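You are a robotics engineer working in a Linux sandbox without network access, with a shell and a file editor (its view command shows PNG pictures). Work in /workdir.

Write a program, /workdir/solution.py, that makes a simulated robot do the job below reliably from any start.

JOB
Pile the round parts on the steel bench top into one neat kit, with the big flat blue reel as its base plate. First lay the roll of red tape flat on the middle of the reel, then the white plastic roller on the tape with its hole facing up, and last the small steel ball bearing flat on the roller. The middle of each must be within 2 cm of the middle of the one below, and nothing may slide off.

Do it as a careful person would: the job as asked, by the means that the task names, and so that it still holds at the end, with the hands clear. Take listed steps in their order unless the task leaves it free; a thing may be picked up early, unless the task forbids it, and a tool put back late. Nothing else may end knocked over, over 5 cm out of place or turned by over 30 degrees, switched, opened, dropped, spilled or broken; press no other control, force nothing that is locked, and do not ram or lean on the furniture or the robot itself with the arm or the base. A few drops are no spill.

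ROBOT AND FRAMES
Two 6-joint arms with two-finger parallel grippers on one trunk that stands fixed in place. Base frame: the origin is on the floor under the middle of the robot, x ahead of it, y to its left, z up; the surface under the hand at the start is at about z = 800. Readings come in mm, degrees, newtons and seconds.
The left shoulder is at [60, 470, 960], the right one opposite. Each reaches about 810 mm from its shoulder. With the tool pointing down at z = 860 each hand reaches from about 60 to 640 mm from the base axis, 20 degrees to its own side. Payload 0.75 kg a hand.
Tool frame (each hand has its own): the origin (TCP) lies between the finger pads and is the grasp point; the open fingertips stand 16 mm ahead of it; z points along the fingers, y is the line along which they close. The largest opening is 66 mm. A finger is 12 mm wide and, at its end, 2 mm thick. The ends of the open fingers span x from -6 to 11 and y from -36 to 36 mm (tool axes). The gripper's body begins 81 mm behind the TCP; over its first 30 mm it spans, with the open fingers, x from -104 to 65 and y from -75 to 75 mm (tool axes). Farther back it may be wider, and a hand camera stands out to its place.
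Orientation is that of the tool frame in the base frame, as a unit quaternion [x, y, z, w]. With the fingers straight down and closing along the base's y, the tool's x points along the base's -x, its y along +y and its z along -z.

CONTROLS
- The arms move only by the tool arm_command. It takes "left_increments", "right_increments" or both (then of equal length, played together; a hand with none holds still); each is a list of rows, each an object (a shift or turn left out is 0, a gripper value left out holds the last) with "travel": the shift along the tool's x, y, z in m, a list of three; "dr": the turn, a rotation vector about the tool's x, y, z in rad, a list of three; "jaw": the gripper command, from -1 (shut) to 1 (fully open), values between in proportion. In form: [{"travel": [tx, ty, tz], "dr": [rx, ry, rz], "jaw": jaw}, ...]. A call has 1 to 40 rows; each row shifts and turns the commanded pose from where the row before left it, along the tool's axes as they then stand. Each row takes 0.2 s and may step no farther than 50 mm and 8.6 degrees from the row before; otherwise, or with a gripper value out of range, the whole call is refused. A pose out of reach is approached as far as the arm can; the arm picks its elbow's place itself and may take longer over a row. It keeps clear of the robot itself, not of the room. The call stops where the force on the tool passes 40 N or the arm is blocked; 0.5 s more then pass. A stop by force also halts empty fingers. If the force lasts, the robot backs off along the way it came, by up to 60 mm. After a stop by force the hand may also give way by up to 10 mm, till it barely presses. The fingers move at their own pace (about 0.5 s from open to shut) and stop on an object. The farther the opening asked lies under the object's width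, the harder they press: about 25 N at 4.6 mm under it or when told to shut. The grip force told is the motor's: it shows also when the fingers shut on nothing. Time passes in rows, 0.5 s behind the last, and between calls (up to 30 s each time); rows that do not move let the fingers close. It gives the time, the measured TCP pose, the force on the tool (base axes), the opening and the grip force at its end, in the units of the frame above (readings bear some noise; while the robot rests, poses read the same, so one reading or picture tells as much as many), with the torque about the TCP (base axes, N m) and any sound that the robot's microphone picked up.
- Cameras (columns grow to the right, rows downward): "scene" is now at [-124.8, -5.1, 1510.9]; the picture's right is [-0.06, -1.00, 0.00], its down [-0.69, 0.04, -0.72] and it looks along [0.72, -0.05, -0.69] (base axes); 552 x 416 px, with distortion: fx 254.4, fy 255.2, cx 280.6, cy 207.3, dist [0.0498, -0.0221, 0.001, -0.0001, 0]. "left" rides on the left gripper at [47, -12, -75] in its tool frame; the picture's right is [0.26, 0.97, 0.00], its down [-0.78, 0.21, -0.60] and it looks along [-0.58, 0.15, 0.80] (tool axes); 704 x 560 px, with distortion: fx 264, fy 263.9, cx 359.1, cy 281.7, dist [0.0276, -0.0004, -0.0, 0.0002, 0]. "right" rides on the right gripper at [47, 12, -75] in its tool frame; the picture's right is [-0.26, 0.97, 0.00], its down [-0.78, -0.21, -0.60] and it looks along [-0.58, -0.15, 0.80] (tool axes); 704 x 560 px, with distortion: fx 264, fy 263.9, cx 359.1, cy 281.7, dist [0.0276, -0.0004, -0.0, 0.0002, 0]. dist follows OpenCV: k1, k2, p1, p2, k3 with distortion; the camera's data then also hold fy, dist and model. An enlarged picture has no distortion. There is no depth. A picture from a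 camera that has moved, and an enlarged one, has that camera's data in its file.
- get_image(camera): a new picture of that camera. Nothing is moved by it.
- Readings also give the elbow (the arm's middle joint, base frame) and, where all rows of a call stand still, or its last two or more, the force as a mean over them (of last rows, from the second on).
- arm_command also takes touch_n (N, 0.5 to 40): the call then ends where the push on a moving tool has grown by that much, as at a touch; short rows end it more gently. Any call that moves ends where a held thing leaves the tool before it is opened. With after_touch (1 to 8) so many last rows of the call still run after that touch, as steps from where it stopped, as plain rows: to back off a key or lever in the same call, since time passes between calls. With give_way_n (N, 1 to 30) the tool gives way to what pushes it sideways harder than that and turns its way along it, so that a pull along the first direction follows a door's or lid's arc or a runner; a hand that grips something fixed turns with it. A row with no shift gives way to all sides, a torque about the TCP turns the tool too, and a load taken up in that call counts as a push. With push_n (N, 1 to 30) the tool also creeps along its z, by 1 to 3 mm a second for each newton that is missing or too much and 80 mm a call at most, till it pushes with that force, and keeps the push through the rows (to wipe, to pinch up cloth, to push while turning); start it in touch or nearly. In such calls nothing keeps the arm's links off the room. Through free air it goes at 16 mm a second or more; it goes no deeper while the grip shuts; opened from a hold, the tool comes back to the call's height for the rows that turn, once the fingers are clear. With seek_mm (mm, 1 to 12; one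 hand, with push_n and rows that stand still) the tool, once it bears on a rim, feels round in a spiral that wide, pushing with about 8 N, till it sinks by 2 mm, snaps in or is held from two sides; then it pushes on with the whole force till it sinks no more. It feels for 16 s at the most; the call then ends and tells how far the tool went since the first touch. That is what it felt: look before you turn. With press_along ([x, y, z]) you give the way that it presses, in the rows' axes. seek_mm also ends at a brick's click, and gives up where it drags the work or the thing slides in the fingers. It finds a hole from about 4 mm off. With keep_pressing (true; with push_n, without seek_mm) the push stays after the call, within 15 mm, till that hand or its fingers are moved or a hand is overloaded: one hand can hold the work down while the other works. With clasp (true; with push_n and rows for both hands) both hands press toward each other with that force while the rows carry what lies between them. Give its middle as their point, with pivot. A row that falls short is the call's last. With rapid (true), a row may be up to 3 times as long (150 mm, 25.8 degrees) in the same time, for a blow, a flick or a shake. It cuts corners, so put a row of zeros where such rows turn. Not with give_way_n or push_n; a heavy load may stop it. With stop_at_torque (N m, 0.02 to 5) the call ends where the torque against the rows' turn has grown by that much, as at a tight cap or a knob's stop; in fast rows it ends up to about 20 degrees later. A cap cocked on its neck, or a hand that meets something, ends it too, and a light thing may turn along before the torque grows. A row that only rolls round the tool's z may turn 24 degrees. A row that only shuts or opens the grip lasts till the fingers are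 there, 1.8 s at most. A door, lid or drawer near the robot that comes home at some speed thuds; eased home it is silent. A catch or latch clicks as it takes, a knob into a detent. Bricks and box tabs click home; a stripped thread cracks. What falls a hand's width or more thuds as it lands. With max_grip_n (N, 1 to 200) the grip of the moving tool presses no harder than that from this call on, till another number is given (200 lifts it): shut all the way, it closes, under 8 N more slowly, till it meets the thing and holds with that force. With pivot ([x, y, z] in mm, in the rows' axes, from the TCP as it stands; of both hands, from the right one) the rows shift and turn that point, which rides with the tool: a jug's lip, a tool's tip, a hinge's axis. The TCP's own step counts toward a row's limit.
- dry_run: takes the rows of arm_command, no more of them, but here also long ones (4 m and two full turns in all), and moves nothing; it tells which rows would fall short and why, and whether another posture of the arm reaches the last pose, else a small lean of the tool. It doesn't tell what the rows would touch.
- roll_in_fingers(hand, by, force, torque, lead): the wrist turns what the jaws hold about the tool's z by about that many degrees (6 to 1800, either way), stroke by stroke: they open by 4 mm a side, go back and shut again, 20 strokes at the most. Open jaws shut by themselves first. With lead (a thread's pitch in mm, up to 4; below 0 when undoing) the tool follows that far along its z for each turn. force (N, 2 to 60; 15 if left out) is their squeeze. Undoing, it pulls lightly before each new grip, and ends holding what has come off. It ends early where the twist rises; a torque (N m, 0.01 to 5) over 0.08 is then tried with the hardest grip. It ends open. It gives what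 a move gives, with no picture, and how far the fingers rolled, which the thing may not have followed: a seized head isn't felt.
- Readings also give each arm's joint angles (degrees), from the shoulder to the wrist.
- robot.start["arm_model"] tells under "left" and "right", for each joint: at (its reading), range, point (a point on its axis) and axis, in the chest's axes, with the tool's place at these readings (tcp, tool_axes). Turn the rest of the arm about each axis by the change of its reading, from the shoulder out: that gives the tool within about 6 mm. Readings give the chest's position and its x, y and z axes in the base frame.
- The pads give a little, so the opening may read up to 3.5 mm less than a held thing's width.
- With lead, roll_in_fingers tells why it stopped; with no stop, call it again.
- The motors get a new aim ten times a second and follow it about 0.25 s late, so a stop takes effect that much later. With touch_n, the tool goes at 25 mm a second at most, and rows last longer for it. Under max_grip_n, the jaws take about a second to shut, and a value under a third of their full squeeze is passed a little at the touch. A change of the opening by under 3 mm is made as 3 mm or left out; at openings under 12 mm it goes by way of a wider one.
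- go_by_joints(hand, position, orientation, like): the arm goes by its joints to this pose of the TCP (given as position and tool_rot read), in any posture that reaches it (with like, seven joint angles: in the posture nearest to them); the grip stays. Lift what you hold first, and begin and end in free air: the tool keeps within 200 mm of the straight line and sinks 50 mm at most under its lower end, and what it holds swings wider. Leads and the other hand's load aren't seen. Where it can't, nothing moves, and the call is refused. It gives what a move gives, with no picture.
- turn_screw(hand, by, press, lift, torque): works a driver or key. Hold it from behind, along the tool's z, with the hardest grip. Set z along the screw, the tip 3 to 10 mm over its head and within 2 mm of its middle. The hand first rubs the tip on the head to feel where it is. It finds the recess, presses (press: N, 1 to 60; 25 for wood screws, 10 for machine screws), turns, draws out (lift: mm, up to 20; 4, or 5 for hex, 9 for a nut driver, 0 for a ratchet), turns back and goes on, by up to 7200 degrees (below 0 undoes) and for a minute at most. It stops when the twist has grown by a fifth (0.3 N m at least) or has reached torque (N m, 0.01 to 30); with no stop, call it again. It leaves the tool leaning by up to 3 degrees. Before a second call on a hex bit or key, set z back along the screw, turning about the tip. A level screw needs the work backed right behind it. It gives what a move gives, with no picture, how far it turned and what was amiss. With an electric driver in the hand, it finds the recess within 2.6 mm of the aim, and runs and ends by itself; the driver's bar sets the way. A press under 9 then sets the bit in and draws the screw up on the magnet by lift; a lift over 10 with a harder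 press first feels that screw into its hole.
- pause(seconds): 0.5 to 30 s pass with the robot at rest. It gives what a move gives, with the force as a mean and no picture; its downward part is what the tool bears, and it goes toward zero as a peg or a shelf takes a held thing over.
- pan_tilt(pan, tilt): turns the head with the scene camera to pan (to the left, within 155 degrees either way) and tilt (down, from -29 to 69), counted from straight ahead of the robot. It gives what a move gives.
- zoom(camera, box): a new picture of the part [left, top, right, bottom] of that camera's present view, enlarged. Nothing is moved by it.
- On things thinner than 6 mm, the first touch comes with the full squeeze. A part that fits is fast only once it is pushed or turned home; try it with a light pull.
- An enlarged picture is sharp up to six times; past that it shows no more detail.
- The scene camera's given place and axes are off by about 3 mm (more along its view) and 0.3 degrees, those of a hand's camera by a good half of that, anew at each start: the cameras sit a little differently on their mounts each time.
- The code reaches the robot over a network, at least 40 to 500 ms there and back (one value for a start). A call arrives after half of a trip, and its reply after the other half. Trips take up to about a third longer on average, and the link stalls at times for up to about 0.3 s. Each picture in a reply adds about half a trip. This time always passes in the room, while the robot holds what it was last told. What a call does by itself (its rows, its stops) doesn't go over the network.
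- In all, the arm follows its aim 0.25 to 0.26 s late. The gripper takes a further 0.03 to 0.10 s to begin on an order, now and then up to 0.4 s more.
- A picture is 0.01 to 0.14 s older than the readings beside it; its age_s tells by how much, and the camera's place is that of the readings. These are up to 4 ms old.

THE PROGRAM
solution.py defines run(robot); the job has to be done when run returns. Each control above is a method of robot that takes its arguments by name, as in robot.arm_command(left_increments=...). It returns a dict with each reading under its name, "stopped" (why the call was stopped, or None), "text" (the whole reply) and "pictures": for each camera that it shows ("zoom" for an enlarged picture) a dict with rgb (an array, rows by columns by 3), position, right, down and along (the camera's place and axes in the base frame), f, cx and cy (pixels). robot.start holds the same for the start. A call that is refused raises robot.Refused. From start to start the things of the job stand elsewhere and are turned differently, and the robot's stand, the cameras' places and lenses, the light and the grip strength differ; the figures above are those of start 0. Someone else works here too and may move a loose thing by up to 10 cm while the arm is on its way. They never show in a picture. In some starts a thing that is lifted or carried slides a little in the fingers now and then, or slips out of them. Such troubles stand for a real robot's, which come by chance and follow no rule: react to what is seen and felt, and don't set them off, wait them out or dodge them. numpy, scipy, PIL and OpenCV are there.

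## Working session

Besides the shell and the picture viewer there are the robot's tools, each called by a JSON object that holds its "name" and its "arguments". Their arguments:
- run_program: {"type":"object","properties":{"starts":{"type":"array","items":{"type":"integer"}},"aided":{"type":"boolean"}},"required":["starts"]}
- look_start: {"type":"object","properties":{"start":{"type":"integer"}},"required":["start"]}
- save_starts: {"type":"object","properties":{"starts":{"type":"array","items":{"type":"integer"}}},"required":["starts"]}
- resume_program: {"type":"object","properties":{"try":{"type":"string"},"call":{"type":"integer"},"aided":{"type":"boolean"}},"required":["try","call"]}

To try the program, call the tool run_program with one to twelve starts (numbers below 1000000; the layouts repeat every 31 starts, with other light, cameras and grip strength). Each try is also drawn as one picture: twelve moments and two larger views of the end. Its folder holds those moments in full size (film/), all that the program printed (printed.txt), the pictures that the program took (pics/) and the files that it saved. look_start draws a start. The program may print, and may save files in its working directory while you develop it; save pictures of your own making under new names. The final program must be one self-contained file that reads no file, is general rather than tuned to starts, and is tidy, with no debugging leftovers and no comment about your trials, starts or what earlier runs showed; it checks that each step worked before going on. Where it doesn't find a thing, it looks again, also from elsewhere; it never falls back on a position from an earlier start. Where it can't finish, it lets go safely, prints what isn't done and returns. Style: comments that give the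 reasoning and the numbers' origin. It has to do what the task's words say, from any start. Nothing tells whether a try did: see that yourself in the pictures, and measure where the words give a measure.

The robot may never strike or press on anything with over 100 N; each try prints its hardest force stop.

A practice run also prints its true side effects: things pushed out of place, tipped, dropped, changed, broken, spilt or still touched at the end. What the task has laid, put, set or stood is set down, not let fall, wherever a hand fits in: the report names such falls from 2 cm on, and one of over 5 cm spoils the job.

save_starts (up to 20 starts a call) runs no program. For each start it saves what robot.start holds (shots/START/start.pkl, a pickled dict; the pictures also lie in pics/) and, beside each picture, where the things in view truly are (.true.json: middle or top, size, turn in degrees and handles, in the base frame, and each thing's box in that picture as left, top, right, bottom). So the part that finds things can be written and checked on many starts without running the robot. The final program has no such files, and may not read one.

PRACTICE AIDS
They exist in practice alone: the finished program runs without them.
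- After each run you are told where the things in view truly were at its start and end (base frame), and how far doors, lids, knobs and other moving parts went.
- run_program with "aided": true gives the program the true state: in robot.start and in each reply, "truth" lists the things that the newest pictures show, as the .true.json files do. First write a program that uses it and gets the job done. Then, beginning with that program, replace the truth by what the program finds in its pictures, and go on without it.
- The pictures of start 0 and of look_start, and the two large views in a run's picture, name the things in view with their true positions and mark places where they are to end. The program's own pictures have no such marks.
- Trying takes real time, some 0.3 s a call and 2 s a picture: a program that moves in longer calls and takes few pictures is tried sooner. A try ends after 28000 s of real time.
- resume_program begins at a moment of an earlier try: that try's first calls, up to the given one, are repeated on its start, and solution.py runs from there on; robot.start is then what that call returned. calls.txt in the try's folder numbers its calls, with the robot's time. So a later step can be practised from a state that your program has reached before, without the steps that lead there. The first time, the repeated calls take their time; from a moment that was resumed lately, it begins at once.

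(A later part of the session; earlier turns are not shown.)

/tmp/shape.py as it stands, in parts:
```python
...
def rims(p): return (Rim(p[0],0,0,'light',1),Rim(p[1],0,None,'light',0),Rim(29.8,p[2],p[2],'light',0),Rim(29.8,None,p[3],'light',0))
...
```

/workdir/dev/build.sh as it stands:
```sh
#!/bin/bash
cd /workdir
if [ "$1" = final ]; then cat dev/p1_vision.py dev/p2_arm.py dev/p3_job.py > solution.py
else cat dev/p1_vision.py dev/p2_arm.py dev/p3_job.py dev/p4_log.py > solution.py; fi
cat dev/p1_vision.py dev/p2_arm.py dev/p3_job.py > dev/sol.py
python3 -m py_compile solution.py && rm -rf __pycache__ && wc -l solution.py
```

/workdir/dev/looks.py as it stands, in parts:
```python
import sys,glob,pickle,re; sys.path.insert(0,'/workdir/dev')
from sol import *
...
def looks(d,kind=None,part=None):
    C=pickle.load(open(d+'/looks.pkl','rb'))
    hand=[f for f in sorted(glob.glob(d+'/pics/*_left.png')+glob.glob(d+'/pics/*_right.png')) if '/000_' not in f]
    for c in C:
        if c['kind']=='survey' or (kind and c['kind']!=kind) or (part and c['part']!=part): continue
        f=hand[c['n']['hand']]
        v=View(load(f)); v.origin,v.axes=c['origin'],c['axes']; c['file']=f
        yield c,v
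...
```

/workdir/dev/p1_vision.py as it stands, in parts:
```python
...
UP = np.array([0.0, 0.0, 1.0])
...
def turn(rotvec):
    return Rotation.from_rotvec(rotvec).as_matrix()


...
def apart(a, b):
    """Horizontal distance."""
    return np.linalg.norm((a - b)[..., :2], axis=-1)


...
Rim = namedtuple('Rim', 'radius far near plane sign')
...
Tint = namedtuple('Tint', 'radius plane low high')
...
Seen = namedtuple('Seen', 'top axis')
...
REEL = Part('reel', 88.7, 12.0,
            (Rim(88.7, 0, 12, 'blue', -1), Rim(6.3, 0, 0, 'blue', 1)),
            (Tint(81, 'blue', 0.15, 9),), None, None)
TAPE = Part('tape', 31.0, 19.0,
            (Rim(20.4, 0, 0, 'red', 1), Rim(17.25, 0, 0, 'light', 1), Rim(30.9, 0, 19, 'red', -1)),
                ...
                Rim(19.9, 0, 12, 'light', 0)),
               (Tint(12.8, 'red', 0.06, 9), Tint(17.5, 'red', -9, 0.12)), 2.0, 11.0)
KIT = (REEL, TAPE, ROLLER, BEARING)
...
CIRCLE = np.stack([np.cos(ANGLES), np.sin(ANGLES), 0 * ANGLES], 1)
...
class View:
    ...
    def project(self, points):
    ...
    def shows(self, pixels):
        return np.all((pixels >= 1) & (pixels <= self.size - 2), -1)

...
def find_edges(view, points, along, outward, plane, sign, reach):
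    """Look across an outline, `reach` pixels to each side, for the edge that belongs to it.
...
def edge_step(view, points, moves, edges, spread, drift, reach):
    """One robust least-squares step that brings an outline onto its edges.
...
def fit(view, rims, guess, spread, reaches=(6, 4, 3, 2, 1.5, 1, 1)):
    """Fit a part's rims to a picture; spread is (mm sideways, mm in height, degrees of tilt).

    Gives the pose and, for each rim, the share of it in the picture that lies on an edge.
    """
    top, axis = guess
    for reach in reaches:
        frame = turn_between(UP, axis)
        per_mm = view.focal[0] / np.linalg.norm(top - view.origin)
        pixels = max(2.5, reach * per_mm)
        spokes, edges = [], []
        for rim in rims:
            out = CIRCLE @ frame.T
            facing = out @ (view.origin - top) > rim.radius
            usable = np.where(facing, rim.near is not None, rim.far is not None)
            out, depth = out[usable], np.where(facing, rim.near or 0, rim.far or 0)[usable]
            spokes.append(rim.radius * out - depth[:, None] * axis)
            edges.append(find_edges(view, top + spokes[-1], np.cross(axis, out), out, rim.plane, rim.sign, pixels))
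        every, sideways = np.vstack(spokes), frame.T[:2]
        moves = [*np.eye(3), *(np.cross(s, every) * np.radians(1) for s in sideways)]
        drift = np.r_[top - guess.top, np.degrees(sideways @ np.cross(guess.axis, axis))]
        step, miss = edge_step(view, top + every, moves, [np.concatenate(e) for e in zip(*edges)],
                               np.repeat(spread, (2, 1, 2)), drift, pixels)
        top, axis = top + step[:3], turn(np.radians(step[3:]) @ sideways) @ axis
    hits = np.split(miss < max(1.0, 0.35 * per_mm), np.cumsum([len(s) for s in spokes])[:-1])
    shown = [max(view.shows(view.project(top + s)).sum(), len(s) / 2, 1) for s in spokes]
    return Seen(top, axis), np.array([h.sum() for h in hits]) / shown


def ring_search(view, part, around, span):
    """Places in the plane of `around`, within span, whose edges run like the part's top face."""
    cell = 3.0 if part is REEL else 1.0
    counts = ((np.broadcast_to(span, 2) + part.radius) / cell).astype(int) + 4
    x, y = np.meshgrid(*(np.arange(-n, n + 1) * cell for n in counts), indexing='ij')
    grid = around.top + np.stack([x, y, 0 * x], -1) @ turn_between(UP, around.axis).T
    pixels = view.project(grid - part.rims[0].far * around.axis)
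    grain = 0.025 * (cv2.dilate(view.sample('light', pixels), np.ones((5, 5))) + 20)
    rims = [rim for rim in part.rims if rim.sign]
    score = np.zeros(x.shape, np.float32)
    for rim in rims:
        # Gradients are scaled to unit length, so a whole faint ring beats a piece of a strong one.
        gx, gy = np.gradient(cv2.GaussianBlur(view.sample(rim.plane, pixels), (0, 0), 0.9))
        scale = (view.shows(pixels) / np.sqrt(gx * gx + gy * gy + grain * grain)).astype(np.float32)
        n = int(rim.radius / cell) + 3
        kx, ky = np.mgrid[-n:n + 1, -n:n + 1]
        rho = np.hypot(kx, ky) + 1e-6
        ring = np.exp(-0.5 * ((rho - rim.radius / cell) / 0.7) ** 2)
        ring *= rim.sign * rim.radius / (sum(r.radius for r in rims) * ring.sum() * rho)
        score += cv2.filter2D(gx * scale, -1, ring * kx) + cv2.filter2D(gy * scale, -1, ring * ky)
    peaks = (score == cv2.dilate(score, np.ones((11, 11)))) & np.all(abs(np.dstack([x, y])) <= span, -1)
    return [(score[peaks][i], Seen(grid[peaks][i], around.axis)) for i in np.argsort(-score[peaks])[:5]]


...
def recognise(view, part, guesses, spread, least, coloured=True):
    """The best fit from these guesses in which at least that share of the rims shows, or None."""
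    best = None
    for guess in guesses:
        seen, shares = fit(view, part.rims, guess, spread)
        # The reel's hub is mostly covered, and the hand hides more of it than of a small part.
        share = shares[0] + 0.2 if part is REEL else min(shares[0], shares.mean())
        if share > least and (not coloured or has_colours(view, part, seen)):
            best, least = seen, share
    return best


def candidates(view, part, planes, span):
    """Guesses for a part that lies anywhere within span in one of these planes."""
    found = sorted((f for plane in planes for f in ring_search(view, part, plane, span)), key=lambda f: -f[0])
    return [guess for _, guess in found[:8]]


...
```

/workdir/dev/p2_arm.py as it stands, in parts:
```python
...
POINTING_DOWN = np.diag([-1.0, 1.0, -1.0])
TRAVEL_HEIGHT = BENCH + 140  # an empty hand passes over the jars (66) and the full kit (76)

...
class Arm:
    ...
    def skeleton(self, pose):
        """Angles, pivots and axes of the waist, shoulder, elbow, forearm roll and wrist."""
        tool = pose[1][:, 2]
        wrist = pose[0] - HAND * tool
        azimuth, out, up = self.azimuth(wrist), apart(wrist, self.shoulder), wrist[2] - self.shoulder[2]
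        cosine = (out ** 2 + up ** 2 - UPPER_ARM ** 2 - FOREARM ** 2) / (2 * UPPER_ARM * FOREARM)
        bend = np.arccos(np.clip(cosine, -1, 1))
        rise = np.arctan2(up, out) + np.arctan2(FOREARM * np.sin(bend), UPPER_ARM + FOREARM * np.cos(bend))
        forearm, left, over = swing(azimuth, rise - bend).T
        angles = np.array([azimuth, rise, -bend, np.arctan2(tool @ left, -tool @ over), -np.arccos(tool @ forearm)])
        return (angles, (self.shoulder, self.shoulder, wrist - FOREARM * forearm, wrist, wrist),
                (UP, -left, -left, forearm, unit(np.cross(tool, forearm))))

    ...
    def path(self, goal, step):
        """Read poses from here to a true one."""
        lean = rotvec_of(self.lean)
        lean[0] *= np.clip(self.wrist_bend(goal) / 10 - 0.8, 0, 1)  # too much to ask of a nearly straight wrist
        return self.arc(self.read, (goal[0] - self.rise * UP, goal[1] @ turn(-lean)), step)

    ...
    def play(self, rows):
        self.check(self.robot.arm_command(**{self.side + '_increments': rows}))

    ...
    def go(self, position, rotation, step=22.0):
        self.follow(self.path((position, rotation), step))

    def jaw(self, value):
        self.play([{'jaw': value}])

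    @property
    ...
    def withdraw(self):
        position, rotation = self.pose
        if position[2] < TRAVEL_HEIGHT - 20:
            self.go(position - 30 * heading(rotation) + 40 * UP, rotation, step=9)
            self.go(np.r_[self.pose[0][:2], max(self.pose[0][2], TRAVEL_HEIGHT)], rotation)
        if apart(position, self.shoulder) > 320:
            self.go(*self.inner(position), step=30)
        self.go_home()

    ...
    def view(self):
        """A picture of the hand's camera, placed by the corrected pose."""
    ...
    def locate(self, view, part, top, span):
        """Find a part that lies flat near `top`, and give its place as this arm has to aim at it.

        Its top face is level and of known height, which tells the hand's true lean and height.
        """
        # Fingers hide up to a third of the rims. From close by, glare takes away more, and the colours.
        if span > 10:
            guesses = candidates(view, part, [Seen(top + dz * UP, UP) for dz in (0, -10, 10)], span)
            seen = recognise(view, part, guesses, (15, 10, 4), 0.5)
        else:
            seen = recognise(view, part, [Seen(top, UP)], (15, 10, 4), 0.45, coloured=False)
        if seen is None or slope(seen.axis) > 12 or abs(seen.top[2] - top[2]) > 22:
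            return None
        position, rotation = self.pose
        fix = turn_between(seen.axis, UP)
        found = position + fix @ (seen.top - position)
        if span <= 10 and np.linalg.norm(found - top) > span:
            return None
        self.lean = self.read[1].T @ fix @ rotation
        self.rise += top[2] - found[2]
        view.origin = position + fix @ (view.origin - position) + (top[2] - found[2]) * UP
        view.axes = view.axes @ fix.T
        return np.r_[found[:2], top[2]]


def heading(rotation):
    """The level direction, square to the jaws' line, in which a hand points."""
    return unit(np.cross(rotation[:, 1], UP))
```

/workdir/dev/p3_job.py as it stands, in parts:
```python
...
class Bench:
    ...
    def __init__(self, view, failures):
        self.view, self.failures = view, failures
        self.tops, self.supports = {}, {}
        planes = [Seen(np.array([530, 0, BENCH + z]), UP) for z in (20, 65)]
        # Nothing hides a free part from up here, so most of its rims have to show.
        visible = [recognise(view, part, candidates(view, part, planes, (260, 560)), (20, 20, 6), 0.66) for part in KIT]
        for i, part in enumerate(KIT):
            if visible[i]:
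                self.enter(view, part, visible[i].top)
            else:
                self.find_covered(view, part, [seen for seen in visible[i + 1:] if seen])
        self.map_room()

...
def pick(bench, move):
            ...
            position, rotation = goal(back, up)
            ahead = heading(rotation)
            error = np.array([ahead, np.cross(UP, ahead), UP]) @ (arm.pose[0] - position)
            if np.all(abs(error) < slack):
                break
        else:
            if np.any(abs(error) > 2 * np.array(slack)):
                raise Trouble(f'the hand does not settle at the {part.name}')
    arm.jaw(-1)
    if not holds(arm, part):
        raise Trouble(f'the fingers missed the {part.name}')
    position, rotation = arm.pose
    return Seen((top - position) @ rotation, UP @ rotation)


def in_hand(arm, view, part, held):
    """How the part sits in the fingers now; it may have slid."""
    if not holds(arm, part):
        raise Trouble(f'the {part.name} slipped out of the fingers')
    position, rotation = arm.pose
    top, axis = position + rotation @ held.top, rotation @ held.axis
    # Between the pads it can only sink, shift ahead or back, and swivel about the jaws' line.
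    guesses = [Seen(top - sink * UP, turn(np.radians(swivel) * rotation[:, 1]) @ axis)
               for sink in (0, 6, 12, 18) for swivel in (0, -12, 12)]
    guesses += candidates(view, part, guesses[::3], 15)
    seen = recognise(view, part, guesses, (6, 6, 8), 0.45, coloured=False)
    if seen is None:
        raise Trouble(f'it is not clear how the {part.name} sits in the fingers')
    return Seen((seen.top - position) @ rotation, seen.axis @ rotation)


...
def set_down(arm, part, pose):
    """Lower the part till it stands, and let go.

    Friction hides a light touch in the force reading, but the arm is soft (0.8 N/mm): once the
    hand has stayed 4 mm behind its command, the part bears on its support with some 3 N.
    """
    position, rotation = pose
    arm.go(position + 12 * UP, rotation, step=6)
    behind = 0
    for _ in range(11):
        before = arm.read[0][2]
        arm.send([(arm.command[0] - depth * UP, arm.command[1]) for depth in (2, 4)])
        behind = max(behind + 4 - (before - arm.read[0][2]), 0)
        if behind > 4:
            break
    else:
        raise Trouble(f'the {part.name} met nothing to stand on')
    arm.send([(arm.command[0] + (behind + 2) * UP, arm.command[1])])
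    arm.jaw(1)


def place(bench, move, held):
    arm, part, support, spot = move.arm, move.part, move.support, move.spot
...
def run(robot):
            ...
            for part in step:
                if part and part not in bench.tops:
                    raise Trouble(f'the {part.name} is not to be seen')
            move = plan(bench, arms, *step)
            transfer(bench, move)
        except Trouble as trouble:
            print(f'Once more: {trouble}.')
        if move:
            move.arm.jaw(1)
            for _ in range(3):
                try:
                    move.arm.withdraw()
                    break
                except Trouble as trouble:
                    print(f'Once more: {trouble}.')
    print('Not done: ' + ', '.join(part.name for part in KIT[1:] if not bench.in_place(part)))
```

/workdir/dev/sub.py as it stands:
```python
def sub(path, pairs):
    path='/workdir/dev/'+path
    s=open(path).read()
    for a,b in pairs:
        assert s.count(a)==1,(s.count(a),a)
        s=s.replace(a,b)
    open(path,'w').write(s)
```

```bash
cd /workdir/dev; cat > /tmp/e2.py <<'EOF'
import sys; sys.path.insert(0,'/workdir/dev')
from sub import sub
sub('p1_vision.py', [
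("""            (Rim(88.7, 0, 12, 'blue', -1), Rim(6.3, 0, 0, 'blue', 1)),
            (Tint(81, 'blue', 0.15, 9),), None, None)
""","""            (Rim(88.7, 0, 12, 'blue', -1), Rim(6.5, 1, 0, 'blue', 1)),
            (Tint(81, 'blue', 0.15, 9),), None, None)
# From close by only a part of the reel's edge shows, so there it is known by the hole in its hub.
HUB = REEL._replace(radius=6.5, rims=REEL.rims[::-1], tints=(Tint(12, 'blue', 0.1, 9),))
"""),
("Tint(17.5, 'red', -9, 0.12)), 2.0, 11.0)","Tint(17.5, 'red', -9, 0.12)), 4.0, 11.0)"),
("""        spokes, edges = [], []
        for rim in rims:
            out = CIRCLE @ frame.T
            facing = out @ (view.origin - top) > rim.radius
            usable = np.where(facing, rim.near is not None, rim.far is not None)
            out, depth = out[usable], np.where(facing, rim.near or 0, rim.far or 0)[usable]
            spokes.append(rim.radius * out - depth[:, None] * axis)
            edges.append(find_edges(view, top + spokes[-1], np.cross(axis, out), out, rim.plane, rim.sign, pixels))
        every, sideways = np.vstack(spokes), frame.T[:2]
        moves = [*np.eye(3), *(np.cross(s, every) * np.radians(1) for s in sideways)]
        drift = np.r_[top - guess.top, np.degrees(sideways @ np.cross(guess.axis, axis))]
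        step, miss = edge_step(view, top + every, moves, [np.concatenate(e) for e in zip(*edges)],
                               np.repeat(spread, (2, 1, 2)), drift, pixels)
        top, axis = top + step[:3], turn(np.radians(step[3:]) @ sideways) @ axis
    hits = np.split(miss < max(1.0, 0.35 * per_mm), np.cumsum([len(s) for s in spokes])[:-1])
    shown = [max(view.shows(view.project(top + s)).sum(), len(s) / 2, 1) for s in spokes]
    return Seen(top, axis), np.array([h.sum() for h in hits]) / shown
""","""        out, spokes, usable, edges = CIRCLE @ frame.T, [], [], []
        for rim in rims:
            facing = out @ (view.origin - top) > rim.radius
            usable.append(np.where(facing, rim.near is not None, rim.far is not None))
            spokes.append(rim.radius * out - np.where(facing, rim.near or 0, rim.far or 0)[:, None] * axis)
            edges.append(find_edges(view, top + spokes[-1], np.cross(axis, out), out, rim.plane, rim.sign, pixels))
        normal, offset, weight = (np.concatenate(e) for e in zip(*edges))
        every, sideways = np.vstack(spokes), frame.T[:2]
        moves = [*np.eye(3), *(np.cross(s, every) * np.radians(1) for s in sideways)]
        drift = np.r_[top - guess.top, np.degrees(sideways @ np.cross(guess.axis, axis))]
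        step, miss = edge_step(view, top + every, moves, (normal, offset, weight * np.concatenate(usable)),
                               np.repeat(spread, (2, 1, 2)), drift, pixels)
        top, axis = top + step[:3], turn(np.radians(step[3:]) @ sideways) @ axis
    hits = np.sum(miss.reshape(len(rims), -1) < max(1.0, 0.35 * per_mm), 1)
    shown = np.sum(view.shows(view.project(top + np.array(spokes))) & usable, 1)
    return Seen(top, axis), hits / np.maximum(shown, np.sum(usable, 1) / 2 + 1)
"""),
("    rims = [rim for rim in part.rims if rim.sign]\n","    rims = [rim for rim in part.rims if rim.sign and rim.radius <= part.radius]\n"),
("""        # The reel's hub is mostly covered, and the hand hides more of it than of a small part.
""","""        # The reel's hub may be covered, and windows and a label break up its edge.
"""),
])
sub('p2_arm.py', [
("""        if span > 10:
""","""        part = HUB if part is REEL else part
        if span > 10:
"""),
("(15, 10, 4), 0.5)","(15, 10, 4), 0.58)"),
("(15, 10, 4), 0.45, coloured","(15, 10, 4), 0.52, coloured"),
("-np.arccos(tool @ forearm)])","-np.arccos(np.clip(tool @ forearm, -1, 1))])"),
("""    def jaw(self, value):
        self.play([{'jaw': value}])
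""","""    def jaw(self, opening):
        self.play([{'jaw': min(2 * opening / FULL_OPENING - 1, 1)}])
"""),
("""TRAVEL_HEIGHT =""","""FULL_OPENING = 66.0
TRAVEL_HEIGHT ="""),
("""            self.go(position - 30 * heading(rotation) + 40 * UP, rotation, step=9)
""","""            self.go(position - 8 * heading(rotation) + 40 * UP, rotation, step=9)
"""),
("""        if apart(position, self.shoulder) > 320:
""","""        self.jaw(FULL_OPENING)
        if apart(position, self.shoulder) > 320:
"""),
])
sub('p3_job.py', [
("    arm.jaw(-1)\n","    arm.jaw(0)\n"),
("""    arm.jaw(1)


def place""","""    # Opening no wider than need be: a fingertip that rests on the support would drag that along.
    arm.jaw(2 * part.radius + 8)


def place"""),
("(6, 6, 8), 0.45,","(6, 6, 8), 0.55,"),
("(20, 20, 6), 0.66)","(20, 20, 6), 0.7)"),
("""            move.arm.jaw(1)
""","""            if move.arm.width < 2 * move.part.radius + 3:
                move.arm.jaw(FULL_OPENING)
"""),
])
EOF
python3 /tmp/e2.py && ./build.sh && cd .. && cat > /tmp/t6.py <<'EOF'
import sys; sys.path.insert(0,'dev')
from looks import *
for d in sorted(glob.glob('runs/011_*')):
    for c,v in looks(d,'locate','reel'):
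        top=np.array(c['known'])
        g=candidates(v,HUB,[Seen(top+dz*UP,UP) for dz in (0,-10,10)],35)
        s=recognise(v,HUB,g,(15,10,4),0.58)
        print(c['file'],s and (s.top,s.axis*57,100*fit(v,HUB.rims,s,(15,10,4),(1,))[1]))
EOF
python3 /tmp/t6.py; grep -h "rec reel 0.66" runs/011*/log.txt | sed 's/.*shares \[ *//' | cut -d. -f1 | sort -n | head -3
```

```text
1033 solution.py
runs/011_start0/pics/061_left.png (array([585.7,  39.8, 812.4]), array([ 0.1,  0.5, 57. ]), array([98.6, 43.6]))
runs/011_start1/pics/040_right.png (array([567.6, -63.2, 811. ]), array([-0.3,  0.2, 57. ]), array([100. ,  48.6]))
runs/011_start10/pics/034_right.png (array([573. ,  -8.5, 810.9]), array([-0.2,  1.8, 57. ]), array([100. ,  56.1]))
runs/011_start11/pics/024_right.png (array([453. ,  -4.3, 809.4]), array([-0.5,  0.7, 57. ]), array([100. ,  55.3]))
runs/011_start12/pics/025_right.png (array([ 492.8, -140.9,  811.9]), array([-1.9,  0.9, 57. ]), array([100. ,  51.3]))
runs/011_start2/pics/024_right.png (array([ 397.4, -119.3,  810.8]), array([-0.1, -0. , 57. ]), array([100.,  41.]))
runs/011_start4/pics/025_right.png (array([587.4, -12.8, 819.7]), array([-1.3, -2.6, 56.9]), array([100. ,  46.2]))
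runs/011_start4/pics/077_right.png (array([584.8, -16. , 811.3]), array([ 0. , -0.2, 57. ]), array([93.1, 56.8]))
runs/011_start5/pics/023_right.png (array([422. , -89.6, 810.5]), array([-0.3,  0.3, 57. ]), array([100. ,  42.1]))
runs/011_start6/pics/092_left.png (array([613.4,  75. , 811.6]), array([-0.1, -0. , 57. ]), array([100. ,  51.4]))
runs/011_start7/pics/025_right.png (array([377.3,  -4.7, 814.6]), array([-0.8, -1.1, 57. ]), array([100. ,  38.5]))
runs/011_start8/pics/026_right.png (array([417.4, -67.8, 813. ]), array([ 0. , -0.8, 57. ]), array([93.1, 35.9]))
runs/011_start9/pics/026_right.png (array([390.5, -15.5, 814.1]), array([ 0.1, -0.7, 57. ]), array([100. ,  38.5]))
65
69
71
```

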